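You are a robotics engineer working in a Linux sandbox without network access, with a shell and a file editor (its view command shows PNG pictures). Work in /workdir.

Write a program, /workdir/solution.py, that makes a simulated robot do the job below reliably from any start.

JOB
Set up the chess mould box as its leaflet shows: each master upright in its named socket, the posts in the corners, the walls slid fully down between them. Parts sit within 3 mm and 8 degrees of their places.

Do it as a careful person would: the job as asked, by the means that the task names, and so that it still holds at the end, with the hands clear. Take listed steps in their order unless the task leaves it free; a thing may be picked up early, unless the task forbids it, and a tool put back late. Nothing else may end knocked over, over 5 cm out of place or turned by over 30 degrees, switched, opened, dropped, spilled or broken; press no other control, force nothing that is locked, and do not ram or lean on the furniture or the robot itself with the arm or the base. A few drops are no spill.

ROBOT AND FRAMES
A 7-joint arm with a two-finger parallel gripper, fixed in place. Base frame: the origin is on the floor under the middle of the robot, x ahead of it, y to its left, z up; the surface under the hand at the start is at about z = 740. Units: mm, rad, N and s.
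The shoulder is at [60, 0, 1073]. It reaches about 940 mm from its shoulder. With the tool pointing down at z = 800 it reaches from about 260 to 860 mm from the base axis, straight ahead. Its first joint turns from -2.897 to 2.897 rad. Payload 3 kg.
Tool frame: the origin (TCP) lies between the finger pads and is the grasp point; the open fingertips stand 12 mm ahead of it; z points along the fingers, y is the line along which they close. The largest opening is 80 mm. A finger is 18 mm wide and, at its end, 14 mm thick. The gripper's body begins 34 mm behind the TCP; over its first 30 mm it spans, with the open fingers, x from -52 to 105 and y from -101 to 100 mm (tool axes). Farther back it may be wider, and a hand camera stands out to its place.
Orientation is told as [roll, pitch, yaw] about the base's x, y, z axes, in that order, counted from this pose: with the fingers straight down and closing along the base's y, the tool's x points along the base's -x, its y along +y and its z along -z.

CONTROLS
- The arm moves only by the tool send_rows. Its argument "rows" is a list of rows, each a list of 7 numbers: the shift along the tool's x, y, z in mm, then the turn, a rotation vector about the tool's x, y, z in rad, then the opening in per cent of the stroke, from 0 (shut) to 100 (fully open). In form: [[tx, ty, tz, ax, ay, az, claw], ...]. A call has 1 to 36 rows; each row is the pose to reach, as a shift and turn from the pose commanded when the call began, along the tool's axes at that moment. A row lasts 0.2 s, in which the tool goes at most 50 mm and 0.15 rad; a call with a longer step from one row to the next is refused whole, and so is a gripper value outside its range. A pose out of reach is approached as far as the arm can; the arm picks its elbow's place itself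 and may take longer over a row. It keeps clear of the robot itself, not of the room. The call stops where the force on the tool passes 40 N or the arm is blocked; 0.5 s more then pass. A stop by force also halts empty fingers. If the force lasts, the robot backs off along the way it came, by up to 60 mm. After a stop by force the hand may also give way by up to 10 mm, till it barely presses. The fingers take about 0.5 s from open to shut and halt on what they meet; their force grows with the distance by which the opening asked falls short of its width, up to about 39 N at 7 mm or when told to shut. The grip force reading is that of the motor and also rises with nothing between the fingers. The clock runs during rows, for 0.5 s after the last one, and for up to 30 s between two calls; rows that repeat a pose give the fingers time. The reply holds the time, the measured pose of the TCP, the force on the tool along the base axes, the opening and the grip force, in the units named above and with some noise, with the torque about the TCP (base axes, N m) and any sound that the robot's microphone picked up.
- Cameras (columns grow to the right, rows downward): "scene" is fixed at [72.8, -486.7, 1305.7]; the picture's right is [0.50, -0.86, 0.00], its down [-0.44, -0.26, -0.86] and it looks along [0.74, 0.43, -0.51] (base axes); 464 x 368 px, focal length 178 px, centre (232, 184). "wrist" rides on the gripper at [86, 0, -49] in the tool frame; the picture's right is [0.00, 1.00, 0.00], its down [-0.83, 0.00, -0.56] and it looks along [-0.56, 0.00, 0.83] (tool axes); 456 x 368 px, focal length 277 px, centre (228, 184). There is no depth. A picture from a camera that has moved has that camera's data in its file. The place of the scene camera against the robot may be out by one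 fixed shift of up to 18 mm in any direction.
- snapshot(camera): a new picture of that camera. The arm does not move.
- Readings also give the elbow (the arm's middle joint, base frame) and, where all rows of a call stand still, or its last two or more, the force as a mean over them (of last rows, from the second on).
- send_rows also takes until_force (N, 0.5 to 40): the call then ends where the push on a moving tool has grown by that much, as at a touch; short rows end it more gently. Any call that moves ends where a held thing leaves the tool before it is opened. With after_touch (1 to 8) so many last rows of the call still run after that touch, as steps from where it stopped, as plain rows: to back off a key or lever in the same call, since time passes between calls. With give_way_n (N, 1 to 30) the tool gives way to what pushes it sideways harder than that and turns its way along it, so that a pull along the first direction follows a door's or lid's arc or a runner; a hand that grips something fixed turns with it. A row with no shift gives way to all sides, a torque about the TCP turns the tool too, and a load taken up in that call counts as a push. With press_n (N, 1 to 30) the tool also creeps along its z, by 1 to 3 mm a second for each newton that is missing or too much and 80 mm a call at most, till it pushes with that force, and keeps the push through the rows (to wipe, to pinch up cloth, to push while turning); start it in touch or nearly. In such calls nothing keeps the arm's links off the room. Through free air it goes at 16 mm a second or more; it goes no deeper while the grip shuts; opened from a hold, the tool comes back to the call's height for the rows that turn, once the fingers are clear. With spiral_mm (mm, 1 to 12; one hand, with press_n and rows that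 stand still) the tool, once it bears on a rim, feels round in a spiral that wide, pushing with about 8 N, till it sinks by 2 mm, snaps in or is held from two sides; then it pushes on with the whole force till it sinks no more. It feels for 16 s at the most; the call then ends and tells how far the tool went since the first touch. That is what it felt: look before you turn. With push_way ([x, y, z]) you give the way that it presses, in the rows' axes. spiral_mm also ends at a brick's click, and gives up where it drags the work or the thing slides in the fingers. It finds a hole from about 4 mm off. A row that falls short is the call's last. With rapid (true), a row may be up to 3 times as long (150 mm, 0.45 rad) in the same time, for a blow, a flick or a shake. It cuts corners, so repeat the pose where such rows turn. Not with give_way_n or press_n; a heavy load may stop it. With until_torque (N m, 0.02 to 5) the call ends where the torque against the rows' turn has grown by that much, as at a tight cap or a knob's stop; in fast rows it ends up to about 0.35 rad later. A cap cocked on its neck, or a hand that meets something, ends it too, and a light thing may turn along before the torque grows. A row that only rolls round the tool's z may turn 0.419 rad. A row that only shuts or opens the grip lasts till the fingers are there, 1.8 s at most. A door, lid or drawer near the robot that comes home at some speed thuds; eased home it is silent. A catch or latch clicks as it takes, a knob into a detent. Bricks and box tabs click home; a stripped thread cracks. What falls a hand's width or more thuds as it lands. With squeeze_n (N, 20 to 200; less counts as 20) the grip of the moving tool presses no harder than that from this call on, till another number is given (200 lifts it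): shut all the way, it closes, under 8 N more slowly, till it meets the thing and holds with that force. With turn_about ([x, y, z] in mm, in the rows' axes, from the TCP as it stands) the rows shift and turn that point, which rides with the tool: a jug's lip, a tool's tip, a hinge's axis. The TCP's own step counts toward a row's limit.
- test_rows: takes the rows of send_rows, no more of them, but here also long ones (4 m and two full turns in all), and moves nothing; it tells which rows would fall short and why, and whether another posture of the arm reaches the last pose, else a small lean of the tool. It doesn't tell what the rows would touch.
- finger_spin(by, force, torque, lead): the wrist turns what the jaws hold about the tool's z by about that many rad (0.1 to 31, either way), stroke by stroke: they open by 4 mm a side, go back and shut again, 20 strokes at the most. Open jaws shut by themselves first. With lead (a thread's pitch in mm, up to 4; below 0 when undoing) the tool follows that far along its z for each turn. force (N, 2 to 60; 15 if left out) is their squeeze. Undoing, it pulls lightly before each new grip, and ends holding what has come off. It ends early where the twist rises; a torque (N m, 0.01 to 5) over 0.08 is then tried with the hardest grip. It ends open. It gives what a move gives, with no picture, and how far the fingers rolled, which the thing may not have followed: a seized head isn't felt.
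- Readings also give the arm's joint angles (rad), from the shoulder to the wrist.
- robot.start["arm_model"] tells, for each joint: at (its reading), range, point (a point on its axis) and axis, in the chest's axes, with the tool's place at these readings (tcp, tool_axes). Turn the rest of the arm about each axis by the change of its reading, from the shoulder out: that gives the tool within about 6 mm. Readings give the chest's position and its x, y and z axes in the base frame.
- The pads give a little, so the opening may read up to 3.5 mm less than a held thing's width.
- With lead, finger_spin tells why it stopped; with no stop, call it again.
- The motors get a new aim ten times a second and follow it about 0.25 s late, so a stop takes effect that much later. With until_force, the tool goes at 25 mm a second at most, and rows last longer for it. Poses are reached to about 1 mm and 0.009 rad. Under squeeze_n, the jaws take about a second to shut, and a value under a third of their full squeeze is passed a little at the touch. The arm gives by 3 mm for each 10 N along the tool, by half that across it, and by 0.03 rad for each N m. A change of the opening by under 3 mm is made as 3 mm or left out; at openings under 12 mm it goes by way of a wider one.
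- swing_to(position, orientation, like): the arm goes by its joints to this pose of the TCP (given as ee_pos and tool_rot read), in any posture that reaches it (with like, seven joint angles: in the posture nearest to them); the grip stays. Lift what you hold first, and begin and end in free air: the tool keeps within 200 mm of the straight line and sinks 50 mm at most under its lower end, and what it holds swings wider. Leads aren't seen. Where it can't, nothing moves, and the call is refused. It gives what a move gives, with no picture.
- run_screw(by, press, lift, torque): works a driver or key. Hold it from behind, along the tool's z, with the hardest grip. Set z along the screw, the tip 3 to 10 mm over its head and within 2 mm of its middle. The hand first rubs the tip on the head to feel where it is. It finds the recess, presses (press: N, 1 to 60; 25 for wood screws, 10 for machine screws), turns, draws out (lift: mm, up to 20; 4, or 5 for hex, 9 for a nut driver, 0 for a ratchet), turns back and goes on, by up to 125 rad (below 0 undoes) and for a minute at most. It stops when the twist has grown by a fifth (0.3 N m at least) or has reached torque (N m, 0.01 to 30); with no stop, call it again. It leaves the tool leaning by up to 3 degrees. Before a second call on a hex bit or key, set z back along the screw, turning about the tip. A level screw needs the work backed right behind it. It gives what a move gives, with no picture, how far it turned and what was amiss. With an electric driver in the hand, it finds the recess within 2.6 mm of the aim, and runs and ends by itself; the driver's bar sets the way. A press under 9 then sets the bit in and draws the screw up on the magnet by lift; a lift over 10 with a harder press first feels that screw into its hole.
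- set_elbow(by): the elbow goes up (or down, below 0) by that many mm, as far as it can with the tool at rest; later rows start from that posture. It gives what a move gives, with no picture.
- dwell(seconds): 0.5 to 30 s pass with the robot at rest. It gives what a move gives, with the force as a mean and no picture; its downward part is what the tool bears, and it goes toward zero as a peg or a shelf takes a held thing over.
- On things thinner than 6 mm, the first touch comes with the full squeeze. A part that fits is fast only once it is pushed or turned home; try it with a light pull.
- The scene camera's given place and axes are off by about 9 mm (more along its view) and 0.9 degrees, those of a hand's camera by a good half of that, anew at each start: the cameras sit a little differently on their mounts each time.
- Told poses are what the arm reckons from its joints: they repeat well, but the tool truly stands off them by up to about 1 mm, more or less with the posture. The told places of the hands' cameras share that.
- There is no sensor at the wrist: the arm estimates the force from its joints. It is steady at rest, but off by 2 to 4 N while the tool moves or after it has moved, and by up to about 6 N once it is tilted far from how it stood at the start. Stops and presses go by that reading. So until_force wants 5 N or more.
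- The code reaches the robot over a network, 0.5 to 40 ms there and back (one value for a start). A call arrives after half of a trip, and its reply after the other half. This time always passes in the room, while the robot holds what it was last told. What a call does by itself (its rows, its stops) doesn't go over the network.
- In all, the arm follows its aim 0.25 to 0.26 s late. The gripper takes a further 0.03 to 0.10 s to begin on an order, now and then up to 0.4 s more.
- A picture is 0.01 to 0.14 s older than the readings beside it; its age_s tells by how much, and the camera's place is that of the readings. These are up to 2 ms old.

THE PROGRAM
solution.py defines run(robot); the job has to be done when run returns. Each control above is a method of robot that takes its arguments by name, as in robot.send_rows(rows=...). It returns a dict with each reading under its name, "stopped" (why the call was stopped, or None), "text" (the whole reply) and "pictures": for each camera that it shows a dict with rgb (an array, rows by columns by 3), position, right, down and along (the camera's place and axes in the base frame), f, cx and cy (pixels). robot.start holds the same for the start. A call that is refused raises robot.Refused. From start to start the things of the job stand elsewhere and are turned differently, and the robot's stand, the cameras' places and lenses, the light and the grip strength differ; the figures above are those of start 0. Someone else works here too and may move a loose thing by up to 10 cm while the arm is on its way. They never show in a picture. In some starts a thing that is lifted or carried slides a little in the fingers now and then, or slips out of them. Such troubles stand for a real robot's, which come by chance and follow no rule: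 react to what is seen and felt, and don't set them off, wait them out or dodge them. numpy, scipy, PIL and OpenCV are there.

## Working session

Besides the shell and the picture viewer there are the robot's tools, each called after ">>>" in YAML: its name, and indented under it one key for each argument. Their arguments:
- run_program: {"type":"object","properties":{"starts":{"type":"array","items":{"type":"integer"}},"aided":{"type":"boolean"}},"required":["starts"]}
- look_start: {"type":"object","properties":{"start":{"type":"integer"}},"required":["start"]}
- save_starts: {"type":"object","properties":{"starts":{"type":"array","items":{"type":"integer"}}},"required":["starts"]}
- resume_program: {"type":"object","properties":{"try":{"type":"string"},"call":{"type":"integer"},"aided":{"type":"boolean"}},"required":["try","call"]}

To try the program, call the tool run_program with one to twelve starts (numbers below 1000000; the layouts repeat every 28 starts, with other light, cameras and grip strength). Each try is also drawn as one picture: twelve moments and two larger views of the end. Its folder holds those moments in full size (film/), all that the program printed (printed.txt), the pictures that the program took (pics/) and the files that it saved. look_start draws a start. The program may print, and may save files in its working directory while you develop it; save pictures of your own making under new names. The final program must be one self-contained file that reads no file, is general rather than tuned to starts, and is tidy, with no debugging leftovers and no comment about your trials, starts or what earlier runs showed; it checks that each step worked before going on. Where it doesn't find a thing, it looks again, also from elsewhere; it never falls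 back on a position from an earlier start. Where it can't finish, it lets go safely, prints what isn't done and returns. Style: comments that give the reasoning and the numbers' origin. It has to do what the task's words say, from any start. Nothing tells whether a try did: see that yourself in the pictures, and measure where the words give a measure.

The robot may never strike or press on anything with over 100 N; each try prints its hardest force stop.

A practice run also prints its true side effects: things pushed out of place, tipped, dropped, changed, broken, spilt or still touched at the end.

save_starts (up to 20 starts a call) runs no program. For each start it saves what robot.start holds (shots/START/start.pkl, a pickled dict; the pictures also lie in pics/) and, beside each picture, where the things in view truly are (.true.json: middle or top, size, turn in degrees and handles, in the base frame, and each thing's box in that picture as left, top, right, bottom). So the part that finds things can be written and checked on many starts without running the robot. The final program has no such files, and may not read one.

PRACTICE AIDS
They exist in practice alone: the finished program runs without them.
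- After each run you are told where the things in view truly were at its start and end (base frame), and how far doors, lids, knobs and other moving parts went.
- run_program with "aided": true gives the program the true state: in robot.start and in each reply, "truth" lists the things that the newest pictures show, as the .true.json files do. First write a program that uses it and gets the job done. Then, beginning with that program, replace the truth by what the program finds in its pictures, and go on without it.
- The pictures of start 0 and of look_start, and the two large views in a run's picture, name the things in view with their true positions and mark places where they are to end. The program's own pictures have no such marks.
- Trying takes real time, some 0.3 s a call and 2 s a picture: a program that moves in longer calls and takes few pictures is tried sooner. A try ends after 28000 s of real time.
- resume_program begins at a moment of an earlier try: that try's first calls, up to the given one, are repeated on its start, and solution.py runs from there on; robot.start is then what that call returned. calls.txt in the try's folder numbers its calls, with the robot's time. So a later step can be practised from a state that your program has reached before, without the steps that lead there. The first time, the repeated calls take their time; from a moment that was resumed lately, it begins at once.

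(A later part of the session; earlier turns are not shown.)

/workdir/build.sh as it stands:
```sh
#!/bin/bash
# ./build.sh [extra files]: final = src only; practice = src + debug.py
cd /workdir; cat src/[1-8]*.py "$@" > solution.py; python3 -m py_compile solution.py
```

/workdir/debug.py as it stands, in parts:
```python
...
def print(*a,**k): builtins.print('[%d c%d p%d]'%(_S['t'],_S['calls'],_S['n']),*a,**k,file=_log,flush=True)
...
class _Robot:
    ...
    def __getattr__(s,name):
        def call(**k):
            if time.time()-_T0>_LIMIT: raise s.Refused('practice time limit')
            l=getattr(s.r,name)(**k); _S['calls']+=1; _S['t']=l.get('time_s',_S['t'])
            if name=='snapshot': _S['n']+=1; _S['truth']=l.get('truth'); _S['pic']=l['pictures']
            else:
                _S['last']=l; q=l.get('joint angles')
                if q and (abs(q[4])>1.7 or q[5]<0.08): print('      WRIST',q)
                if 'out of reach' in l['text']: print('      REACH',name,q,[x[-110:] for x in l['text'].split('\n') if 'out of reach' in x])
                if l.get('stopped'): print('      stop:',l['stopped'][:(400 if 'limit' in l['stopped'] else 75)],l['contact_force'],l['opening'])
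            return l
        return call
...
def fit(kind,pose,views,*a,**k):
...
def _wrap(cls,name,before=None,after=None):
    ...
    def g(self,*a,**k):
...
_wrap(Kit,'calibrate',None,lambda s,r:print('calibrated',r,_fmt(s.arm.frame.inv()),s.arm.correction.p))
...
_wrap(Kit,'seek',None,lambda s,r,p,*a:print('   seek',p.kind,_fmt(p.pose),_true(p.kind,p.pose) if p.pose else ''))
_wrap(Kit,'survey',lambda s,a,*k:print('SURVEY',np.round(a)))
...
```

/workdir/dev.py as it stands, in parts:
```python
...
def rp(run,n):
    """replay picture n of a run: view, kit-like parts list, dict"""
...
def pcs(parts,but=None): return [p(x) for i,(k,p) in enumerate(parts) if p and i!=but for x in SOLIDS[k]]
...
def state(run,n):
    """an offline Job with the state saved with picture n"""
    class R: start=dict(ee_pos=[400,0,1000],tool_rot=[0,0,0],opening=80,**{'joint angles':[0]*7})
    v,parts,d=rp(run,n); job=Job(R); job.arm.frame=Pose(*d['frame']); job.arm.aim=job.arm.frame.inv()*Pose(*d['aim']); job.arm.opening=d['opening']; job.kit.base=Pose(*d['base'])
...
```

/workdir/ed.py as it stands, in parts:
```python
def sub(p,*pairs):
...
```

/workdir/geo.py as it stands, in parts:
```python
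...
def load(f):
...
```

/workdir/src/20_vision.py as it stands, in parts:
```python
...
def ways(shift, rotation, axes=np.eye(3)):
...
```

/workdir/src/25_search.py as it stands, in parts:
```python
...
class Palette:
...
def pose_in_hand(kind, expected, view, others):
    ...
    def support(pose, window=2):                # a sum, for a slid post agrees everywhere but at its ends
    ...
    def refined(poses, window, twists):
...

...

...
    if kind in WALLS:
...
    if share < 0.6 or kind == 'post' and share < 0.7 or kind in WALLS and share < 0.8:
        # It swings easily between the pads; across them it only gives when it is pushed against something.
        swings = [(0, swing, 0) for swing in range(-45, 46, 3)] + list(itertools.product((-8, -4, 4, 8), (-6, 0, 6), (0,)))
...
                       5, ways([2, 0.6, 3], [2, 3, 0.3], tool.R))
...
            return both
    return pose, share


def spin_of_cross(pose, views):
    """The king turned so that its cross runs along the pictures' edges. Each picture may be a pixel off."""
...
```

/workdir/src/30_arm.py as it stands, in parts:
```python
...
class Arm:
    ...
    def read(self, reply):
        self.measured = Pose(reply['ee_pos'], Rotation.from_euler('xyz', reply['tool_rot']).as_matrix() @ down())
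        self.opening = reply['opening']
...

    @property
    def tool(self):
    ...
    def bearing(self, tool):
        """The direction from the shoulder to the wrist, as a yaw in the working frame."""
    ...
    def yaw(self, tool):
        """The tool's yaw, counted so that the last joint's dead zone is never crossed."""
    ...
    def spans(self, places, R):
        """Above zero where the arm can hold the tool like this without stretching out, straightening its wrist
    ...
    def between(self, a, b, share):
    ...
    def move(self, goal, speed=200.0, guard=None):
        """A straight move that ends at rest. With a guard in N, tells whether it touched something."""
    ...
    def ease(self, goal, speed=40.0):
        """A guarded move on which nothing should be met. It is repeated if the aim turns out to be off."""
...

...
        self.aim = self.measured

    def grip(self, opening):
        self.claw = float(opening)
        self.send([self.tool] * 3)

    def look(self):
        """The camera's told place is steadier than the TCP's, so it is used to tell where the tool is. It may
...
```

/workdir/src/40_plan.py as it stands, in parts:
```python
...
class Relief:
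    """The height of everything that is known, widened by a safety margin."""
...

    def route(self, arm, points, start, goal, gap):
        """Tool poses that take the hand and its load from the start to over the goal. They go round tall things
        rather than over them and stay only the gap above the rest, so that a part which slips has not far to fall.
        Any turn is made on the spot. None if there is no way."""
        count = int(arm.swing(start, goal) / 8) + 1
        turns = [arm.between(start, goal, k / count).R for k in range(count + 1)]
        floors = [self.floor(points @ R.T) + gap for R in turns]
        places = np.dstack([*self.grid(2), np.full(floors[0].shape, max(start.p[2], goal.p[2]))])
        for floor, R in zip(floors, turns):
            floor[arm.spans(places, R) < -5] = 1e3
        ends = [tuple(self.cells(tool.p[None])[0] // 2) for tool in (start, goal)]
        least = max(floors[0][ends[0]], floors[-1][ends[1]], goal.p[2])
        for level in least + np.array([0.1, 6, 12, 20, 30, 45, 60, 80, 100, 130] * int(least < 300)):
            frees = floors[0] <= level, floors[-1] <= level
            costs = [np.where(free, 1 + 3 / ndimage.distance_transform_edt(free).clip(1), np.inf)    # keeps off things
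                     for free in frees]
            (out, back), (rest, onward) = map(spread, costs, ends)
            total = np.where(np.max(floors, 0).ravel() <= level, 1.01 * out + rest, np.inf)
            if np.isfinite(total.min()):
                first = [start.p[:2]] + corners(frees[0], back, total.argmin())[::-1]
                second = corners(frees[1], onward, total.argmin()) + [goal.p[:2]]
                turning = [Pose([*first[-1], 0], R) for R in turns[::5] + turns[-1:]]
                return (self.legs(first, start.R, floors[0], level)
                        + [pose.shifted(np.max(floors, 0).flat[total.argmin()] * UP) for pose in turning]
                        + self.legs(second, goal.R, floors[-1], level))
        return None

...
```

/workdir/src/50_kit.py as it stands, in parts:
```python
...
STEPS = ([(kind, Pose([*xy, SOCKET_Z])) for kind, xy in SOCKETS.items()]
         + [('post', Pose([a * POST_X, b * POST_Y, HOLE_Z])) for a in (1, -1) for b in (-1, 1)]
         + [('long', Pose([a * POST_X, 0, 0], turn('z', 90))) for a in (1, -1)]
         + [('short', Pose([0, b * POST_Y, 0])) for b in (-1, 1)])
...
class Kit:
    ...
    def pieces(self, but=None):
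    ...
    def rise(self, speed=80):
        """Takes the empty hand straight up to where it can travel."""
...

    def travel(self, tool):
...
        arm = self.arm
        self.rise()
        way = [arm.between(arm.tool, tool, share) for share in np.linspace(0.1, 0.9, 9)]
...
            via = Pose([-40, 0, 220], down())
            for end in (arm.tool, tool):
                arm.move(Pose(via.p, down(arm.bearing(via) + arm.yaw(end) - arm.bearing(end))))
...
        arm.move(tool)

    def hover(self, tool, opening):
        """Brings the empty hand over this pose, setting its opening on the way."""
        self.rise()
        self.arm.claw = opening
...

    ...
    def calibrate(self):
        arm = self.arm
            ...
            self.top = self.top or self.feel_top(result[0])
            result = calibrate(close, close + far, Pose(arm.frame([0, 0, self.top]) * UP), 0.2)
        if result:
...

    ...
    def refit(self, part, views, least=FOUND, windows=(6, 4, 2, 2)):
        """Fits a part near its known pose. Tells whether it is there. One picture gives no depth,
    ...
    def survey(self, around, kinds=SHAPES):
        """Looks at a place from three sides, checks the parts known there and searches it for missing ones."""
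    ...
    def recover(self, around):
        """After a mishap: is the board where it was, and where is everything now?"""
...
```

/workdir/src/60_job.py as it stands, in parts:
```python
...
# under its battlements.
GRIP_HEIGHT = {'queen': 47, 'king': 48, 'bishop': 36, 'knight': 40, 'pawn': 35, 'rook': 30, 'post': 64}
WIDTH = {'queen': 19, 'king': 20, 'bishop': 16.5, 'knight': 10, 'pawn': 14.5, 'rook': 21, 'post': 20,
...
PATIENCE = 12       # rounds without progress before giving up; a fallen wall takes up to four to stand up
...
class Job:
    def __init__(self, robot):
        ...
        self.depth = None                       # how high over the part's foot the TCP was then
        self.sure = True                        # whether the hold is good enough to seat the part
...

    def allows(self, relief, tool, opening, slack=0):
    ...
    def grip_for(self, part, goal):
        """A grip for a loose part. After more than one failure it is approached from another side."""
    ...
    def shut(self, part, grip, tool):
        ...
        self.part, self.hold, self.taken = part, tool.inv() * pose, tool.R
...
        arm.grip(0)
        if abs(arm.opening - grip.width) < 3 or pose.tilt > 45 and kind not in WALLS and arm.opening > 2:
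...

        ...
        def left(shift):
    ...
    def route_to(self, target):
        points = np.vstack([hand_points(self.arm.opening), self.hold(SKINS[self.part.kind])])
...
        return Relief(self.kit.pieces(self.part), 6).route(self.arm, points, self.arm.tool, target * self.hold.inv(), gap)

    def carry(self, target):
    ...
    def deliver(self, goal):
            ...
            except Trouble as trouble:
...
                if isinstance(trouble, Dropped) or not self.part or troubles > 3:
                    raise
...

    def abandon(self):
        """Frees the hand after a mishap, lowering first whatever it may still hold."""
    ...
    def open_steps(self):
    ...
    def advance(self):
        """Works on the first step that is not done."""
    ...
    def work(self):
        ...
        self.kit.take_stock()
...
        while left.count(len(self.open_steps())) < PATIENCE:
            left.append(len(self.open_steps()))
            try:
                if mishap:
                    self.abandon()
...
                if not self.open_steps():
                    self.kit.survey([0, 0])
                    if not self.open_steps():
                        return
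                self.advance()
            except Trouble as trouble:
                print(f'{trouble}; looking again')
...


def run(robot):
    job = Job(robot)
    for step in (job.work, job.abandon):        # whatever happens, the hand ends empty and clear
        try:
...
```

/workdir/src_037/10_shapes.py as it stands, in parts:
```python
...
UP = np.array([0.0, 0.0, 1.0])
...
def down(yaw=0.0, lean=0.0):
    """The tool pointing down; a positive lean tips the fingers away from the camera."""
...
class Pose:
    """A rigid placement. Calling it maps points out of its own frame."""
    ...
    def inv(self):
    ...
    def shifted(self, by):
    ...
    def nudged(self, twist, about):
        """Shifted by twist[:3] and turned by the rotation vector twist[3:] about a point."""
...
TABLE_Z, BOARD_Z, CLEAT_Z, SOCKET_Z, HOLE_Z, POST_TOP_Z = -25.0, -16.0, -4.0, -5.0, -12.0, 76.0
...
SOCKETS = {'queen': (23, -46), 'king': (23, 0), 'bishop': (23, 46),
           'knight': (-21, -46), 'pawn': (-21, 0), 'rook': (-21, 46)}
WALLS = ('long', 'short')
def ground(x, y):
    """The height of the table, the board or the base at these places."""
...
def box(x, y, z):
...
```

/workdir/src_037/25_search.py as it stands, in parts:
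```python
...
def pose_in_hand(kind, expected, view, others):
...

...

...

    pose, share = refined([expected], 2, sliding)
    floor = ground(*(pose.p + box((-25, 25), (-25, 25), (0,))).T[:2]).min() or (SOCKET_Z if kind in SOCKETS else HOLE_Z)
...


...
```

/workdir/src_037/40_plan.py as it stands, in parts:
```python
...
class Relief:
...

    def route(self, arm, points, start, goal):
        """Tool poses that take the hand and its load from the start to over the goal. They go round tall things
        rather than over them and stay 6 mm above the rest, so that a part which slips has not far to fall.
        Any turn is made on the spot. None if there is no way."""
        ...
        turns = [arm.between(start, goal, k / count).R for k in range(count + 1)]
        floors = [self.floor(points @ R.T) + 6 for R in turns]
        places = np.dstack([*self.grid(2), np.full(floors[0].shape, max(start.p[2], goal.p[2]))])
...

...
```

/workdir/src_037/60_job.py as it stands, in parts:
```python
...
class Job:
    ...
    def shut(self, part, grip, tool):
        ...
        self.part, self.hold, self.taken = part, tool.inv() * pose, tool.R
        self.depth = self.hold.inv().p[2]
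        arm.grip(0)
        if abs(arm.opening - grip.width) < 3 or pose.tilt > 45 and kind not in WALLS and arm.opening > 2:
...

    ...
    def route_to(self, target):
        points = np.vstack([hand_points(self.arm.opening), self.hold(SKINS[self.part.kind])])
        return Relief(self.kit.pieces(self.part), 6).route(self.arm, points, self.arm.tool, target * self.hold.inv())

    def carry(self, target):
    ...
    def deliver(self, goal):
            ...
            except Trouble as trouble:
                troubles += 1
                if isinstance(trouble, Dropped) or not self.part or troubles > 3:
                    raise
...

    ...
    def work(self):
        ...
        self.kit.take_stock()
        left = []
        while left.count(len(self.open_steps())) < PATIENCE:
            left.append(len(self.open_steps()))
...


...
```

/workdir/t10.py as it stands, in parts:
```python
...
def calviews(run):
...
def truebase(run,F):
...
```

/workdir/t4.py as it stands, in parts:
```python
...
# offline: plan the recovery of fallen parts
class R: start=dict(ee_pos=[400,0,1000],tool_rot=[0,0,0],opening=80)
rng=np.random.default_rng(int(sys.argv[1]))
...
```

```bash
cd /workdir && python3 - <<'EOF'
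from ed import *
sub('src/30_arm.py',"""        self.opening = reply['opening']
""","""        self.opening = reply['opening']
        self.askew = abs(reply['joint angles'][2]) > 0.7        # rad by which the elbow has wandered to the side
""",'''    def grip(self, opening):''','''    def raise_elbow(self):
        """The elbow wanders a little with every round trip, and in the end a joint would reach its stop."""
        self.read(self.robot.set_elbow(by=200))
        self.aim = self.measured

    def grip(self, opening):''')
between('src/50_kit.py','    def travel(self','    def hover','''    def travel(self, tool):
        """Moves the empty hand. If its wrist would straighten on the way, or its elbow has to be
        put right, it goes by way of an upright pose over the base."""
        arm = self.arm
        self.rise()
        way = [arm.between(arm.tool, tool, share) for share in np.linspace(0.1, 0.9, 9)]
        if arm.askew or min(arm.spans(pose.p, pose.R) for pose in way) < -5:
            via = Pose([-40, 0, 220], down())
            for end in (arm.tool, tool):
                arm.move(Pose(via.p, down(arm.bearing(via) + arm.yaw(end) - arm.bearing(end))))
            if arm.askew:
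                arm.raise_elbow()
        arm.move(tool)

''')
sub('dev.py',"tool_rot=[0,0,0],opening=80)","tool_rot=[0,0,0],opening=80,**{'joint angles':[0]*7})")
between('src/25_search.py','    pose, share = refined([expected], 2, sliding)','    return pose, share\n\n\ndef spin_of','''    def swung(pose, *degrees):
        return pose.nudged([0, 0, 0, *tool.R @ np.radians(degrees)], tool.p)

    still = refined([expected], 2, sliding)
    floor = ground(*(still[0].p + box((-25, 25), (-25, 25), (0,))).T[:2]).min() or (SOCKET_Z if kind in SOCKETS else HOLE_Z)
    depths = np.arange(0.5, np.clip(still[0].p[2] - floor + 2, 1, 40), 1.5)
    accounts = [refined([still[0].shifted(-depth * UP) for depth in depths], 2, sliding)]
    if kind in WALLS:
        accounts.append(refined([swung(expected, 0, swing, 0) for swing in range(-30, 31, 2)], 2, sliding))
    pose, share = max(accounts, key=lambda account: support(account[0]))
    if support(pose) < support(still[0]) + (5 if kind in WALLS else 10):
        pose, share = still
    if share < 0.6 or kind == 'post' and share < 0.7 or kind in WALLS and share < 0.8:
        # It swings easily between the pads; across them it only gives when it is pushed against something.
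        swings = [(0, swing, 0) for swing in range(-45, 46, 3)] + list(itertools.product((-8, -4, 4, 8), (-6, 0, 6), (0,)))
        both = refined([swung(expected.shifted(-depth * UP), *swing) for depth in depths[::2] for swing in swings],
                       5, ways([2, 0.6, 3], [2, 3, 0.3], tool.R))
        if both[1] > max(share + 0.15, 0.6):
            return both
''')
sub('src/40_plan.py','def route(self, arm, points, start, goal):','def route(self, arm, points, start, goal, gap):',
'and stay 6 mm above the rest, so that a part which slips has not far to fall.','and stay only the gap above the rest, so that a part which slips has not far to fall.',
'self.floor(points @ R.T) + 6 for','self.floor(points @ R.T) + gap for')
sub('src/60_job.py','''        return Relief(self.kit.pieces(self.part), 6).route(self.arm, points, self.arm.tool, target * self.hold.inv())
''','''        gap = 6 + 12 * self.bumps               # a part that has met something may hang lower than it seems to
        return Relief(self.kit.pieces(self.part), 6).route(self.arm, points, self.arm.tool, target * self.hold.inv(), gap)
''','''        self.sure = True                        # whether the hold is good enough to seat the part
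''','''        self.sure = True                        # whether the hold is good enough to seat the part
        self.bumps = 0                          # mishaps since the fingers shut on it
''','''        self.depth = self.hold.inv().p[2]
''','''        self.depth, self.bumps = self.hold.inv().p[2], 0
''','''                troubles += 1
''','''                troubles, self.bumps = troubles + 1, self.bumps + 1
''')
between('src/60_job.py','        left = []\n','\n\ndef run(robot)','''        left, mishap = [], None
        while left.count(len(self.open_steps())) < PATIENCE:
            left.append(len(self.open_steps()))
            try:
                if mishap:
                    self.abandon()
                    self.kit.recover(mishap.p)
                mishap = None
                if not self.open_steps():
                    self.kit.survey([0, 0])
                    if not self.open_steps():
                        return
                self.advance()
            except Trouble as trouble:
                print(f'{trouble}; looking again')
                mishap = mishap or self.arm.tool
''')
sub('debug.py',"                if q and (abs(q[4])>1.7 or q[5]<0.08): print('      WRIST',q)\n","                if q and (abs(q[4])>1.7 or q[5]<0.08): print('      WRIST',q)\n                if 'out of reach' in l['text']: print('      REACH',name,q,[x[-110:] for x in l['text'].split('\\n') if 'out of reach' in x])\n",
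"_wrap(Kit,'seek'","_wrap(Kit,'feel_top',None,lambda s,r,b:print('felt %.1f seen %.1f'%(r,s.arm.frame.inv()(b.p)[2])))\n_wrap(Kit,'seek'")
EOF
cat > s3.py <<'EOF'

def _test(self,part,goal):
    arm,kit=self.arm,self.kit
    for kind,hs in (('rook',(42,40,38,36,34,32,30,29,28,27,26,24)),('bishop',(36,32,30,28,26)),('pawn',(35,31,29,27,25))):
        part=next(p for p in kit.parts if p.kind==kind); g=self.grip_for(part,next(t for k,t in STEPS if k==kind))
        kit.hover(g.tool,44); kit.refit(part,[kit.look()]); g=self.grip_for(part,next(t for k,t in STEPS if k==kind)); o=[]
        for h in hs:
            arm.ease(g.tool.shifted((h-GRIP_HEIGHT[kind])*UP)); arm.grip(0); o.append((h,arm.opening,_S['last']['contact_force'][2])); arm.grip(44)
        print(kind,o)
    raise self.arm.robot.Refused('end')
Job.pick=_test
EOF
./build.sh debug.py s3.py; python3 t3.py 037_start125 037_start129 034 032_start111 | cut -c1-170
```

```text
037_start125 63 pawn true [ 0.11 -1.02 -1.29] t0 | mv 0.2 q0.43 left [ 0.12 -1.2  -1.29] t0
037_start125 118 long true [-1.41 -0.92 -1.17] t0 | mv 4.5 q0.97 left [-1.38  0.91  0.06] t0
037_start125 152 long true [-1.87 -1.41 -1.29] t0 | mv 0.9 q0.93 left [-2.01 -1.23 -1.46] t0
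037_start125 153 long true [-2.22 -1.05 -0.98] t0 | mv 1.3 q0.93 left [-2.76 -1.   -0.92] t1
037_start125 166 long true [  0.4   10.46 -10.8 ] t17 | mv 36.7 q0.85 left [0.75 1.83 0.65] t15
037_start125 167 long true [ 0.5   8.55 -8.85] t17 | mv 0.9 q0.78 left [ 0.34  8.4  -8.56] t3
037_start125 168 long true [  1.25   8.46 -10.05] t16 | mv 6.6 q0.79 left [ 1.09  7.19 -6.75] t2
037_start125 169 long true [ 1.96 -0.54 -9.72] t16 | mv 0.5 q0.90 left [  1.95  -0.63 -10.06] t7
037_start125 170 long true [  1.05  -0.24 -10.07] t16 | mv 2.6 q0.89 left [  1.01  -1.29 -10.13] t8
037_start129 128 long true [ -4.57   0.53 -17.73] t0 | mv 24.1 q0.86 left [-4.27 -0.04  3.22] t2
037_start129 160 long true [-1.51  0.57  0.12] t0 | mv 2.7 q0.96 left [-1.41  0.45  2.03] t1
037_start129 166 long true [  0.15   1.37 -18.14] t0 | mv 20.3 q0.99 left [-0.1   1.35  1.98] t0
037_start129 173 long true [ -0.35  -2.94 -14.29] t0 | mv 17.3 q0.84 left [-0.52 -2.14 -1.41] t3
037_start129 184 long true [ 0.33  1.06 -0.21] t0 | mv 3.0 q0.96 left [0.17 0.94 1.92] t1
037_start129 195 long true [-0.26  0.67 -0.28] t0 | mv 2.9 q0.90 left [-0.49  0.54  1.6 ] t0
034_start111 1 long true [ -3.15   0.25 -18.45] t0 | mv 23.0 q0.95 left [-2.27  0.81  3.08] t1
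034_start111 7 long true [-2.31  0.59  0.91] t0 | mv 0.9 q0.97 left [-2.34  1.04  1.47] t0
034_start111 15 long true [-2.6   0.07  0.52] t0 | mv 0.9 q0.99 left [-2.61  0.53  1.17] t0
034_start111 17 long true [-2.71  0.29  0.63] t0 | mv 0.7 q0.98 left [-2.71  0.71  1.23] t0
034_start111 75 short true [ -4.82   0.17 -18.14] t1 | mv 19.6 q0.95 left [-4.54  0.85  1.15] t1
032_start111 126 long true [ -3.2    0.24 -18.22] t0 | mv 23.4 q0.94 left [-2.32  0.81  3.5 ] t1
queen 15 mv max 0.7 mean 0.3 q min 0.76 med 0.77 t 0.08
king 21 mv max 0.9 mean 0.6 q min 0.75 med 0.83 t 0.08
bishop 11 mv max 0.3 mean 0.2 q min 0.75 med 0.79 t 0.08
knight 28 mv max 0.7 mean 0.3 q min 0.56 med 0.76 t 0.06
pawn 11 mv max 0.4 mean 0.2 q min 0.54 med 0.67 t 0.17
rook 15 mv max 0.5 mean 0.3 q min 0.63 med 0.74 t 0.06
post 93 mv max 1.7 mean 0.9 q min 0.84 med 0.93 t 0.08
long 166 mv max 1.8 mean 0.8 q min 0.85 med 0.97 t 0.11
short 54 mv max 2.0 mean 1.1 q min 0.83 med 0.97 t 0.12
```

>>> run_program:
  starts: [122,121,125,120]
  aided: true

```text
start 122: the program crashed; ended at 289 s after 150 calls; force stops 1, the hardest at 69 N; side effects: mould rook is still touched; picture: runs/041_start122/film.png
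truly, at the start (base frame, mm): blue bishop master middle [509.0, 495.0, 775.0], turned -45.0 degrees; white king master middle [463.0, 541.0, 782.0], turned -45.0 degrees; red queen master middle [555.0, 449.0, 779.0], turned -45.0 degrees; green rook master middle [456.0, 442.0, 771.0], turned -45.0 degrees; grey pawn master middle [502.0, 396.0, 768.0], turned -45.0 degrees; yellow knight master middle [410.0, 488.0, 774.0], turned -45.0 degrees; slotted corner post middle [622.0, 502.0, 793.0], turned -45.0 degrees; slotted corner post middle [583.0, 541.0, 793.0], turned -45.0 degrees; slotted corner post middle [544.0, 580.0, 793.0], turned -45.0 degrees; slotted corner post middle [506.0, 619.0, 793.0], turned -45.0 degrees; long mould wall middle [898.0, 106.0, 788.0], turned 45.0 degrees; long mould wall middle [859.0, 145.0, 788.0], turned 45.0 degrees; short mould wall middle [820.0, 184.0, 788.0], turned 45.0 degrees; short mould wall middle [781.0, 223.0, 788.0], turned 45.0 degrees; mould base middle [668.0, 336.0, 757.0], turned -45.0 degrees; chess mould parts board middle [686.0, 354.0, 750.0], turned -45.0 degrees
truly, at the end (base frame, mm): blue bishop master middle [509.0, 495.0, 775.0], turned -45.0 degrees; white king master middle [463.0, 541.0, 782.0], turned -45.0 degrees; red queen master middle [555.0, 449.0, 779.0], turned -45.0 degrees; green rook master middle [757.0, -40.0, 986.0], turned -116.0 degrees; grey pawn master middle [502.0, 396.0, 768.0], turned -45.0 degrees; yellow knight master middle [410.0, 488.0, 774.0], turned -45.0 degrees; slotted corner post middle [622.0, 502.0, 793.0], turned -45.0 degrees; slotted corner post middle [583.0, 541.0, 793.0], turned -45.0 degrees; slotted corner post middle [544.0, 580.0,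 793.0], turned -45.0 degrees; slotted corner post middle [506.0, 619.0, 793.0], turned -45.0 degrees; long mould wall middle [898.0, 106.0, 788.0], turned 45.0 degrees; long mould wall middle [859.0, 145.0, 788.0], turned 45.0 degrees; short mould wall middle [820.0, 184.0, 788.0], turned 45.0 degrees; short mould wall middle [781.0, 223.0, 788.0], turned 45.0 degrees
Traceback (most recent call last):
  File "solution.py", line 1879, in run
    try: _run(_Robot(robot))
         ~~~~^^^^^^^^^^^^^^^
  File "solution.py", line 1805, in run
    step()
    ~~~~^^
  File "solution.py", line 1795, in work
    self.advance()
    ~~~~~~~~~~~~^^
  File "solution.py", line 1775, in advance
    self.pick(part, goal)
    ~~~~~~~~~^^^^^^^^^^^^
  File "solution.py", line 1889, in _test
    part=next(p for p in kit.parts if p.kind==kind); g=self.grip_for(part,next(t for k,t in STEPS if k==kind))
                                                       ~~~~~~~~~~~~~^^^^^^^^^^^^^^^^^^^^^^^^^^^^^^^^^^^^^^^^^^
  File "solution.py", line 1352, in grip_for
    options = sorted(grips(part.kind, part.pose), key=lambda grip: sum(angle(grip.tool.R, R) < 40 for R in part.failed[1:]))
  File "solution.py", line 1274, in grips
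    elif pose.tilt < 45:
         ^^^^^^^^^
AttributeError: 'NoneType' object has no attribute 'tilt'

start 121: the program crashed; ended at 534 s after 314 calls; force stops 1, the hardest at 40 N; side effects: mould rook is still touched; picture: runs/041_start121/film.png
truly, at the start (base frame, mm): blue bishop master middle [474.0, 530.0, 775.0], turned -45.0 degrees; white king master middle [428.0, 576.0, 782.0], turned -45.0 degrees; red queen master middle [520.0, 484.0, 779.0], turned -45.0 degrees; green rook master middle [421.0, 477.0, 771.0], turned -45.0 degrees; grey pawn master middle [467.0, 431.0, 768.0], turned -45.0 degrees; yellow knight master middle [353.0, 527.0, 774.0], turned -71.0 degrees; slotted corner post middle [587.0, 537.0, 793.0], turned -45.0 degrees; slotted corner post middle [548.0, 576.0, 793.0], turned -45.0 degrees; slotted corner post middle [509.0, 615.0, 793.0], turned -45.0 degrees; slotted corner post middle [470.0, 654.0, 793.0], turned -45.0 degrees; long mould wall middle [863.0, 141.0, 788.0], turned 45.0 degrees; long mould wall middle [824.0, 180.0, 788.0], turned 45.0 degrees; short mould wall middle [785.0, 219.0, 788.0], turned 45.0 degrees; short mould wall middle [746.0, 258.0, 788.0], turned 45.0 degrees
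truly, at the end (base frame, mm): blue bishop master middle [475.0, 528.0, 775.0], turned -45.0 degrees; white king master middle [429.0, 577.0, 782.0], turned -44.0 degrees; red queen master middle [520.0, 484.0, 779.0], turned -45.0 degrees; green rook master middle [725.0, -6.0, 978.0], turned -122.0 degrees; grey pawn master middle [467.0, 431.0, 768.0], turned -45.0 degrees; yellow knight master middle [353.0, 527.0, 774.0], turned -71.0 degrees; slotted corner post middle [587.0, 537.0, 793.0], turned -45.0 degrees; slotted corner post middle [548.0, 576.0, 793.0], turned -45.0 degrees; slotted corner post middle [509.0, 615.0, 793.0], turned -45.0 degrees; slotted corner post middle [470.0, 654.0, 793.0], turned -45.0 degrees; long mould wall middle [863.0, 141.0, 788.0], turned 45.0 degrees; long mould wall middle [824.0, 180.0, 788.0], turned 45.0 degrees; short mould wall middle [785.0, 219.0, 788.0], turned 45.0 degrees; short mould wall middle [746.0, 258.0, 788.0], turned 45.0 degrees
Traceback (most recent call last):
  File "solution.py", line 1879, in run
    try: _run(_Robot(robot))
         ~~~~^^^^^^^^^^^^^^^
  File "solution.py", line 1805, in run
    step()
    ~~~~^^
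  File "solution.py", line 1795, in work
    self.advance()
    ~~~~~~~~~~~~^^
  File "solution.py", line 1775, in advance
    self.pick(part, goal)
    ~~~~~~~~~^^^^^^^^^^^^
  File "solution.py", line 1889, in _test
    part=next(p for p in kit.parts if p.kind==kind); g=self.grip_for(part,next(t for k,t in STEPS if k==kind))
                                                       ~~~~~~~~~~~~~^^^^^^^^^^^^^^^^^^^^^^^^^^^^^^^^^^^^^^^^^^
  File "solution.py", line 1352, in grip_for
    options = sorted(grips(part.kind, part.pose), key=lambda grip: sum(angle(grip.tool.R, R) < 40 for R in part.failed[1:]))
  File "solution.py", line 1274, in grips
    elif pose.tilt < 45:
         ^^^^^^^^^
AttributeError: 'NoneType' object has no attribute 'tilt'

start 125: the program ran to its end; ended at 726 s after 488 calls; force stops 0; side effects: none; picture: runs/041_start125/film.png
truly, at the start (base frame, mm): blue bishop master middle [544.0, 460.0, 775.0], turned -45.0 degrees; white king master middle [499.0, 506.0, 782.0], turned -45.0 degrees; red queen master middle [590.0, 414.0, 779.0], turned -45.0 degrees; green rook master middle [491.0, 407.0, 771.0], turned -45.0 degrees; grey pawn master middle [537.0, 361.0, 768.0], turned -45.0 degrees; yellow knight master middle [446.0, 428.0, 774.0], turned -47.0 degrees; slotted corner post middle [658.0, 467.0, 793.0], turned -45.0 degrees; slotted corner post middle [619.0, 506.0, 793.0], turned -45.0 degrees; slotted corner post middle [580.0, 544.0, 793.0], turned -45.0 degrees; slotted corner post middle [541.0, 583.0, 793.0], turned -45.0 degrees; long mould wall middle [933.0, 71.0, 788.0], turned 45.0 degrees; long mould wall middle [894.0, 110.0, 788.0], turned 45.0 degrees; short mould wall middle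 [856.0, 148.0, 788.0], turned 45.0 degrees; short mould wall middle [817.0, 187.0, 788.0], turned 45.0 degrees
truly, at the end (base frame, mm): blue bishop master middle [539.0, 465.0, 775.0], turned -44.0 degrees; white king master middle [500.0, 506.0, 782.0], turned -44.0 degrees; red queen master middle [591.0, 414.0, 779.0], turned -45.0 degrees; green rook master middle [488.0, 410.0, 771.0], turned -49.0 degrees; grey pawn master middle [537.0, 361.0, 768.0], turned -46.0 degrees; yellow knight master middle [446.0, 428.0, 774.0], turned -47.0 degrees; slotted corner post middle [658.0, 467.0, 793.0], turned -45.0 degrees; slotted corner post middle [619.0, 506.0, 793.0], turned -45.0 degrees; slotted corner post middle [580.0, 545.0, 793.0], turned -45.0 degrees; slotted corner post middle [541.0, 583.0, 793.0], turned -45.0 degrees; long mould wall middle [933.0, 71.0, 788.0], turned 45.0 degrees; mould base middle [704.0, 301.0, 757.0], turned -45.0 degrees; chess mould parts board middle [721.0, 318.0, 750.0], turned -45.0 degrees; chess mould leaflet middle [923.0, 516.0, 873.0], turned -43.0 degrees

start 120: the program ran to its end; ended at 203 s after 126 calls; force stops 0; side effects: none; picture: runs/041_start120/film.png
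truly, at the start (base frame, mm): blue bishop master middle [660.0, 40.0, 775.0], turned -90.0 degrees; white king master middle [660.0, 105.0, 782.0], turned -90.0 degrees; red queen master middle [660.0, -9.0, 779.0], turned 176.0 degrees; green rook master middle [585.0, 40.0, 771.0], turned -90.0 degrees; grey pawn master middle [585.0, -25.0, 768.0], turned -90.0 degrees; yellow knight master middle [585.0, 105.0, 774.0], turned -90.0 degrees; slotted corner post middle [745.0, -35.0, 793.0], turned -90.0 degrees; slotted corner post middle [745.0, 20.0, 793.0], turned -90.0 degrees; slotted corner post middle [745.0, 75.0, 793.0], turned -90.0 degrees; slotted corner post middle [745.0, 130.0, 793.0], turned -90.0 degrees; long mould wall middle [660.0, -510.0, 788.0], turned 0.0 degrees; long mould wall middle [660.0, -455.0, 788.0], turned 0.0 degrees; short mould wall middle [660.0, -400.0, 788.0], turned 0.0 degrees; short mould wall middle [660.0, -345.0, 788.0], turned 0.0 degrees
truly, at the end (base frame, mm): blue bishop master middle [660.0, 40.0, 775.0], turned -90.0 degrees; white king master middle [660.0, 105.0, 782.0], turned -90.0 degrees; red queen master middle [660.0, -9.0, 779.0], turned 176.0 degrees; green rook master middle [555.0, 37.0, 771.0], turned -88.0 degrees; grey pawn master middle [585.0, -25.0, 768.0], turned -91.0 degrees; yellow knight master middle [585.0, 105.0, 774.0], turned -90.0 degrees; slotted corner post middle [745.0, -35.0, 793.0], turned -90.0 degrees; slotted corner post middle [745.0, 20.0, 793.0], turned -90.0 degrees; slotted corner post middle [745.0, 130.0, 793.0], turned -90.0 degrees; long mould wall middle [660.0, -510.0, 788.0], turned 0.0 degrees; long mould wall middle [660.0, -455.0, 788.0], turned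 0.0 degrees; short mould wall middle [660.0, -400.0, 788.0], turned 0.0 degrees; short mould wall middle [660.0, -345.0, 788.0], turned 0.0 degrees; mould base middle [660.0, -185.0, 757.0], turned -90.0 degrees; chess mould parts board middle [685.0, -185.0, 750.0], turned -90.0 degrees; chess mould leaflet middle [980.0, -51.0, 873.0], turned -91.0 degrees
```

```bash
cd /workdir && for f in runs/041*/log.txt; do echo $f; grep -v "END\|seek\|SURVEY\|cross\|not done\|real" $f | cut -c1-330; done
```

```text
runs/041_start120/log.txt
[23 c14 p5]       REACH set_elbow [0.51, 0.311, -0.888, 2.032, 0.297, 0.932, 0.974] ['out of reach, approached as far as the arm can: row 1']
[37 c23 p7]       REACH set_elbow [0.356, 0.262, -0.719, 2.039, 0.216, 0.913, -0.127] ['out of reach, approached as far as the arm can: row 1']
[49 c28 p8]       stop: stopped in row 8: the force on the tool changed by as much as was asked; th [0.7, 0.6, 0.5] 0.0
[52 c30 p8] felt 764.9 seen 766.2
[52 c30 p8] calibrated True [ 658.2 -184.5  765.9] y0.1 t0.1 [0.9 3.4 2.4]
[69 c39 p10]       REACH set_elbow [0.052, 0.227, -0.387, 2.023, 0.105, 0.911, 0.028] ['out of reach, approached as far as the arm can: row 1']
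[148 c89 p17] rook [(42, 0.0, 0.7), (40, 0.0, 0.3), (38, 0.0, 0.0), (36, 0.0, -0.3), (34, 0.0, 0.4), (32, 0.0, 1.3), (30, 0.0, -0.3), (29, 0.0, 0.1), (28, 0.0, 0.2), (27, 0.0, -0.1), (26, 0.0, 0.4), (24, 0.0, -1.0)]
[174 c107 p18] bishop [(36, 16.8, 0.7), (32, 16.8, 0.9), (30, 16.8, 0.2), (28, 17.6, 0.3), (26, 17.9, 1.0)]
[201 c125 p19] pawn [(35, 14.8, 2.5), (31, 14.8, -0.4), (29, 14.8, 3.3), (27, 14.8, 0.6), (25, 14.8, -0.2)]
[201 c125 p19] giving up: end
runs/041_start121/log.txt
[32 c18 p8]       stop: stopped in row 7: the force on the tool changed by as much as was asked; th [-0.5, 0.5, 2.5] 0.0
[36 c20 p8] felt 765.3 seen 765.4
[36 c20 p8] calibrated True [632.7 371.4 765.4] y45.0 t0.0 [ -2.3   3.1 -17.9]
[124 c74 p17] rook [(42, 20.1, 0.8), (40, 20.1, 1.3), (38, 20.4, 1.3), (36, 20.4, 1.3), (34, 20.4, 0.9), (32, 21.1, 0.9), (30, 21.1, 1.2), (29, 21.1, 1.1), (28, 21.1, 1.7), (27, 15.3, 0.7), (26, 15.0, 1.2), (24, 15.0, 2.1)]
[146 c88 p18]       stop: stopped in row 2: the force on the tool changed by as much as was asked; th [0.2, 0.5, 2.5] 43.9
[147 c89 p18] something was in the way; looking again
[152 c92 p19]    base q0.88 d[ 0.  -0.2  0. ] [ 0.  -0.2  0. ] y0.0 t0.0
[215 c136 p23] rook [(42, 20.1, 2.3), (40, 20.1, 2.1), (38, 20.4, 1.0), (36, 20.7, 1.8), (34, 21.1, 2.0), (32, 21.1, 1.9), (30, 21.1, 1.7), (29, 21.1, 1.8), (28, 21.1, 1.5), (27, 15.0, 1.4), (26, 15.0, 1.4), (24, 16.0, 2.6)]
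[237 c150 p24]       stop: stopped in row 2: the force on the tool changed by as much as was asked; th [-0.4, 0.5, 1.3] 43.9
[238 c151 p24] something was in the way; looking again
[243 c154 p25]    base q0.90 d[0. 0. 0.] [ 0.  -0.2  0. ] y-0.1 t0.0
[306 c198 p29] rook [(42, 20.1, 2.0), (40, 20.1, 1.9), (38, 20.7, 1.4), (36, 20.7, 1.8), (34, 20.7, 1.9), (32, 20.7, 1.8), (30, 20.7, 1.7), (29, 20.7, 1.7), (28, 20.7, 2.3), (27, 15.0, 1.8), (26, 15.0, 2.0), (24, 16.0, 1.9)]
[328 c212 p30]       stop: stopped in row 2: the force on the tool changed by as much as was asked; th [0.0, 1.5, 1.1] 43.5
[329 c213 p30] something was in the way; looking again
[334 c216 p31]    base q0.89 d[ 0.  -0.1  0. ] [ 0.1 -0.3  0. ] y-0.0 t0.0
[369 c238 p35]       stop: stopped in row 1: the force on the tool passed its limit at 40 N (the readings are from after the stop); the commanded pose is now the measured one [-0.4, 0.9, 2.4] 20.7
[369 c238 p35] stopped in row 1: the force on the tool passed its limit at 40 N (the readings are from after the stop); the commanded pose is now the measured one; looking again
[373 c241 p36]    base q0.83 d[0.3 0.2 0. ] [ 0.3 -0.1  0. ] y-0.0 t0.0
[531 c312 p68]       REACH set_elbow [1.152, 0.456, -0.67, 1.784, 0.326, 1.016, 0.225] ['out of reach, approached as far as the arm can: row 1']
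[534 c314 p69] Traceback (most recent call last):
  File "solution.py", line 1879, in run
    try: _run(_Robot(robot))
         ~~~~^^^^^^^^^^^^^^^
  File "solution.py", line 1805, in run
    step()
    ~~~~^^
  File "solution.py", line 1795, in work
    self.advance()
    ~~~~~~~~~~~~^^
  File "solution.py", line 1775, in advance
    self.pick(part, goal)
    ~~~~~~~~~^^^^^^^^^^^^
  File "solution.py", line 1889, in _test
    part=next(p for p in kit.parts if p.kind==kind); g=self.grip_for(part,next(t for k,t in STEPS if k==kind))
                                                       ~~~~~~~~~~~~~^^^^^^^^^^^^^^^^^^^^^^^^^^^^^^^^^^^^^^^^^^
  File "solution.py", line 1352, in grip_for
    options = sorted(grips(part.kind, part.pose), key=lambda grip: sum(angle(grip.tool.R, R) < 40 for R in part.failed[1:]))
  File "solution.py", line 1274, in grips
    elif pose.tilt < 45:
         ^^^^^^^^^
AttributeError: 'NoneType' object has no attribute 'tilt'

runs/041_start122/log.txt
[31 c18 p8]       stop: stopped in row 6: the force on the tool changed by as much as was asked; th [0.6, 0.5, -0.3] 0.0
[35 c20 p8] felt 764.9 seen 761.5
[35 c20 p8] calibrated True [669.3 335.8 762.6] y44.9 t0.1 [ 2.7 -7.2  9.7]
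[120 c73 p17]       stop: stopped in row 1: the force on the tool passed its limit at 69 N (the readings are from after the stop); the commanded pose is now the measured one [-0.4, -0.2, 0.0] 22.4
[120 c73 p17] stopped in row 1: the force on the tool passed its limit at 69 N (the readings are from after the stop); the commanded pose is now the measured one; looking again
[124 c76 p18]    base q0.90 d[ 0.1 -0.1  0. ] [ 0.1 -0.1  0. ] y0.1 t0.0
[222 c121 p39]       REACH set_elbow [0.754, 0.428, -0.305, 1.735, 0.15, 0.998, 0.906] ['out of reach, approached as far as the arm can: row 1']
[286 c148 p50]       REACH set_elbow [0.942, 0.466, -0.524, 1.728, 0.265, 1.019, 0.218] ['out of reach, approached as far as the arm can: row 1']
[289 c150 p51] Traceback (most recent call last):
  File "solution.py", line 1879, in run
    try: _run(_Robot(robot))
         ~~~~^^^^^^^^^^^^^^^
  File "solution.py", line 1805, in run
    step()
    ~~~~^^
  File "solution.py", line 1795, in work
    self.advance()
    ~~~~~~~~~~~~^^
  File "solution.py", line 1775, in advance
    self.pick(part, goal)
    ~~~~~~~~~^^^^^^^^^^^^
  File "solution.py", line 1889, in _test
    part=next(p for p in kit.parts if p.kind==kind); g=self.grip_for(part,next(t for k,t in STEPS if k==kind))
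                                                       ~~~~~~~~~~~~~^^^^^^^^^^^^^^^^^^^^^^^^^^^^^^^^^^^^^^^^^^
  File "solution.py", line 1352, in grip_for
    options = sorted(grips(part.kind, part.pose), key=lambda grip: sum(angle(grip.tool.R, R) < 40 for R in part.failed[1:]))
  File "solution.py", line 1274, in grips
    elif pose.tilt < 45:
         ^^^^^^^^^
AttributeError: 'NoneType' object has no attribute 'tilt'

runs/041_start125/log.txt
[32 c18 p8]       stop: stopped in row 8: the force on the tool changed by as much as was asked; th [0.3, -0.2, 1.5] 0.0
[36 c20 p8] felt 765.4 seen 766.2
[36 c20 p8] calibrated True [702.2 301.6 766. ] y45.1 t0.1 [ 4.3  0.8 -2.8]
[124 c74 p17] rook [(42, 19.9, 1.5), (40, 19.9, 0.6), (38, 20.3, 0.7), (36, 20.3, 1.0), (34, 20.3, 0.6), (32, 21.1, 0.3), (30, 21.1, 1.1), (29, 21.1, 0.8), (28, 21.1, 1.0), (27, 21.1, 0.1), (26, 14.8, -0.1), (24, 15.2, 1.1)]
[145 c88 p18]       stop: stopped in row 3: the force on the tool changed by as much as was asked; th [-0.2, -0.9, 0.4] 43.7
[146 c89 p18] something was in the way; looking again
[151 c92 p19]    base q0.89 d[-0.1 -0.3  0. ] [-0.1 -0.3  0. ] y-0.0 t0.0
[213 c136 p23] rook [(42, 20.3, 1.1), (40, 20.3, 1.1), (38, 21.1, 0.6), (36, 21.1, 0.8), (34, 21.1, 1.2), (32, 20.7, 0.2), (30, 20.7, 0.6), (29, 20.7, 1.0), (28, 20.7, 0.5), (27, 15.2, 1.2), (26, 15.2, 0.8), (24, 15.2, 1.3)]
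[239 c153 p24]       stop: stopped in row 2: the force on the tool changed by as much as was asked; th [-0.3, -1.0, 1.2] 43.7
[240 c154 p24] something was in the way; looking again
[244 c157 p25]    base q0.89 d[-0.2  0.1  0. ] [-0.3 -0.3  0. ] y-0.0 t0.0
[307 c201 p29] rook [(42, 20.3, 1.3), (40, 20.3, 0.6), (38, 21.1, 0.0), (36, 21.1, 0.8), (34, 21.1, 0.5), (32, 20.7, 1.0), (30, 20.7, 0.8), (29, 20.7, 1.6), (28, 20.7, 1.1), (27, 15.2, 0.2), (26, 15.2, -0.1), (24, 15.2, 1.0)]
[329 c215 p30]       stop: stopped in row 2: the force on the tool changed by as much as was asked; th [1.1, -0.1, 1.2] 43.7
[330 c216 p30] something was in the way; looking again
[335 c219 p31]    base q0.90 d[ 0.4 -0.2  0. ] [ 0.1 -0.4  0. ] y-0.1 t0.0
[398 c263 p35] rook [(42, 20.3, 1.7), (40, 20.3, 1.4), (38, 21.1, 0.7), (36, 21.1, 2.8), (34, 21.1, 0.5), (32, 20.7, 1.0), (30, 20.7, 1.6), (29, 20.7, 0.7), (28, 20.7, 0.9), (27, 15.2, 0.5), (26, 15.2, -0.2), (24, 15.2, 0.1)]
[419 c277 p36]       stop: stopped in row 3: the force on the tool changed by as much as was asked; th [0.5, -0.4, 0.8] 43.7
[420 c278 p36] something was in the way; looking again
[425 c281 p37]    base q0.90 d[0.1 0.2 0. ] [ 0.2 -0.2  0. ] y-0.0 t0.0
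[487 c325 p41] rook [(42, 20.3, 0.7), (40, 19.9, 0.9), (38, 21.1, 2.0), (36, 21.1, 0.2), (34, 21.1, 0.7), (32, 20.7, 2.1), (30, 20.7, 0.5), (29, 20.7, 0.4), (28, 20.7, 1.2), (27, 20.7, 0.9), (26, 15.2, 1.3), (24, 15.2, 1.3)]
[509 c339 p42]       stop: stopped in row 2: the force on the tool changed by as much as was asked; th [0.3, -0.8, 0.6] 43.7
[510 c340 p42] something was in the way; looking again
[515 c343 p43]    base q0.89 d[-0.2 -0.1  0. ] [ 0.  -0.3  0. ] y-0.0 t0.0
[578 c387 p47] rook [(42, 20.3, 1.5), (40, 19.9, 1.7), (38, 21.1, 1.3), (36, 21.1, 0.5), (34, 21.1, 0.5), (32, 20.7, 1.2), (30, 20.7, 0.2), (29, 20.7, 1.4), (28, 20.7, 2.2), (27, 15.2, 1.0), (26, 15.2, 1.0), (24, 15.2, 1.6)]
[599 c401 p48]       stop: stopped in row 2: the force on the tool changed by as much as was asked; th [0.9, -1.0, 0.7] 43.7
[600 c402 p48] something was in the way; looking again
[605 c405 p49]    base q0.89 d[ 0.3 -0.1  0. ] [ 0.3 -0.4  0. ] y-0.1 t0.0
[667 c449 p53] rook [(42, 20.3, 1.8), (40, 20.3, 1.4), (38, 21.1, 0.2), (36, 21.1, 4.1), (34, 21.1, 0.9), (32, 20.7, 0.5), (30, 20.7, 1.1), (29, 20.7, 0.7), (28, 20.7, 0.9), (27, 20.7, 0.6), (26, 15.2, 0.7), (24, 15.2, 1.1)]
[696 c468 p54] bishop [(36, 16.4, 1.1), (32, 16.4, 0.9), (30, 16.4, 0.2), (28, 17.2, 0.7), (26, 17.6, 4.3)]
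[724 c487 p55] pawn [(35, 14.4, 1.1), (31, 14.8, 1.5), (29, 14.4, 1.7), (27, 14.4, 1.4), (25, 14.8, 1.1)]
[724 c487 p55] giving up: end
```

```bash
cd /workdir; python3 - <<'EOF'
from ed import *
sub('src/30_arm.py',"[2]) > 0.7 ","[2]) > 1.2 ")
sub('src/60_job.py',"'rook': 30,","'rook': 31,")
sub('src/50_kit.py',"* UP), 0.2)","* UP), 1e-3)")
EOF
cat > t17.py <<'EOF'
from t10 import *
from multiprocessing import Pool
def one(run):
    vs,F,d=calviews(run); T=truebase(run,F); out=[]
    held=[]
    for f in sorted(glob.glob(f'runs/{run}/p*.pkl')):
        dd=pickle.load(open(f,'rb'))
        if dd['held'] is not None and dd['parts'][dd['held']][0] in ('post','queen','rook'): held.append(int(f[-7:-4]))
    held=held[::max(len(held)//8,1)]
    for he,z in ((8,0),(1e-3,T.p[2])):
        vs,F,d=calviews(run); b,c=calibrate(vs[:4],vs,Pose([0,0,z]),he); ys=[]
        for n in held:
            v,parts,dd=rp(run,n); v.camera=v.told*c; k=parts[dd['held']][0]; e=v.tool*Pose(*dd['hold'])
            p,q=fit(k,e,[v],ways([0,2,3],[0,0,0],v.tool.R),(8,4,2,2),pcs(parts,dd['held']))
            ys.append((v.tool.R.T@(p.p-e.p))[1])
        out+=[*(T.R.T@(b.p-T.p)),np.median(ys)]
    return run,out
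if __name__=='__main__':
    runs=[r.split('/')[1] for r in sorted(glob.glob('runs/028_*')+glob.glob('runs/032_*')+glob.glob('runs/037_*'))]
    R=Pool(4).map(one,runs)
    for r,o in R:
        if abs(o[2])>.6 or abs(o[3])>.4 or abs(o[7])>.4: print(r,np.round(o[:4],2),np.round(o[4:],2))
    A=np.array([o for r,o in R]); print(np.sqrt((A**2).mean(0)))
EOF
nproc; OMP_NUM_THREADS=1 python3 t17.py
```

```text
2
032_start111 [ 0.7  -0.19 -0.29 -0.45] [ 0.7  -0.18 -0.   -0.48]
032_start116 [0.34 0.39 0.95 0.01] [0.36 0.35 0.   0.08]
037_start120 [-1.72  0.57  1.16 -0.  ] [-1.71  0.55  0.   -0.06]
037_start122 [ 0.76 -1.06 -3.6  -0.14] [ 0.73 -1.39 -0.    0.27]
037_start125 [-0.13  1.74  1.24  0.23] [-0.1   1.76  0.    0.26]
037_start126 [ 0.5   0.14 -0.66  0.  ] [ 0.5   0.17 -0.   -0.02]
[0.62 0.72 0.81 0.21 0.62 0.74 0.   0.21]
```

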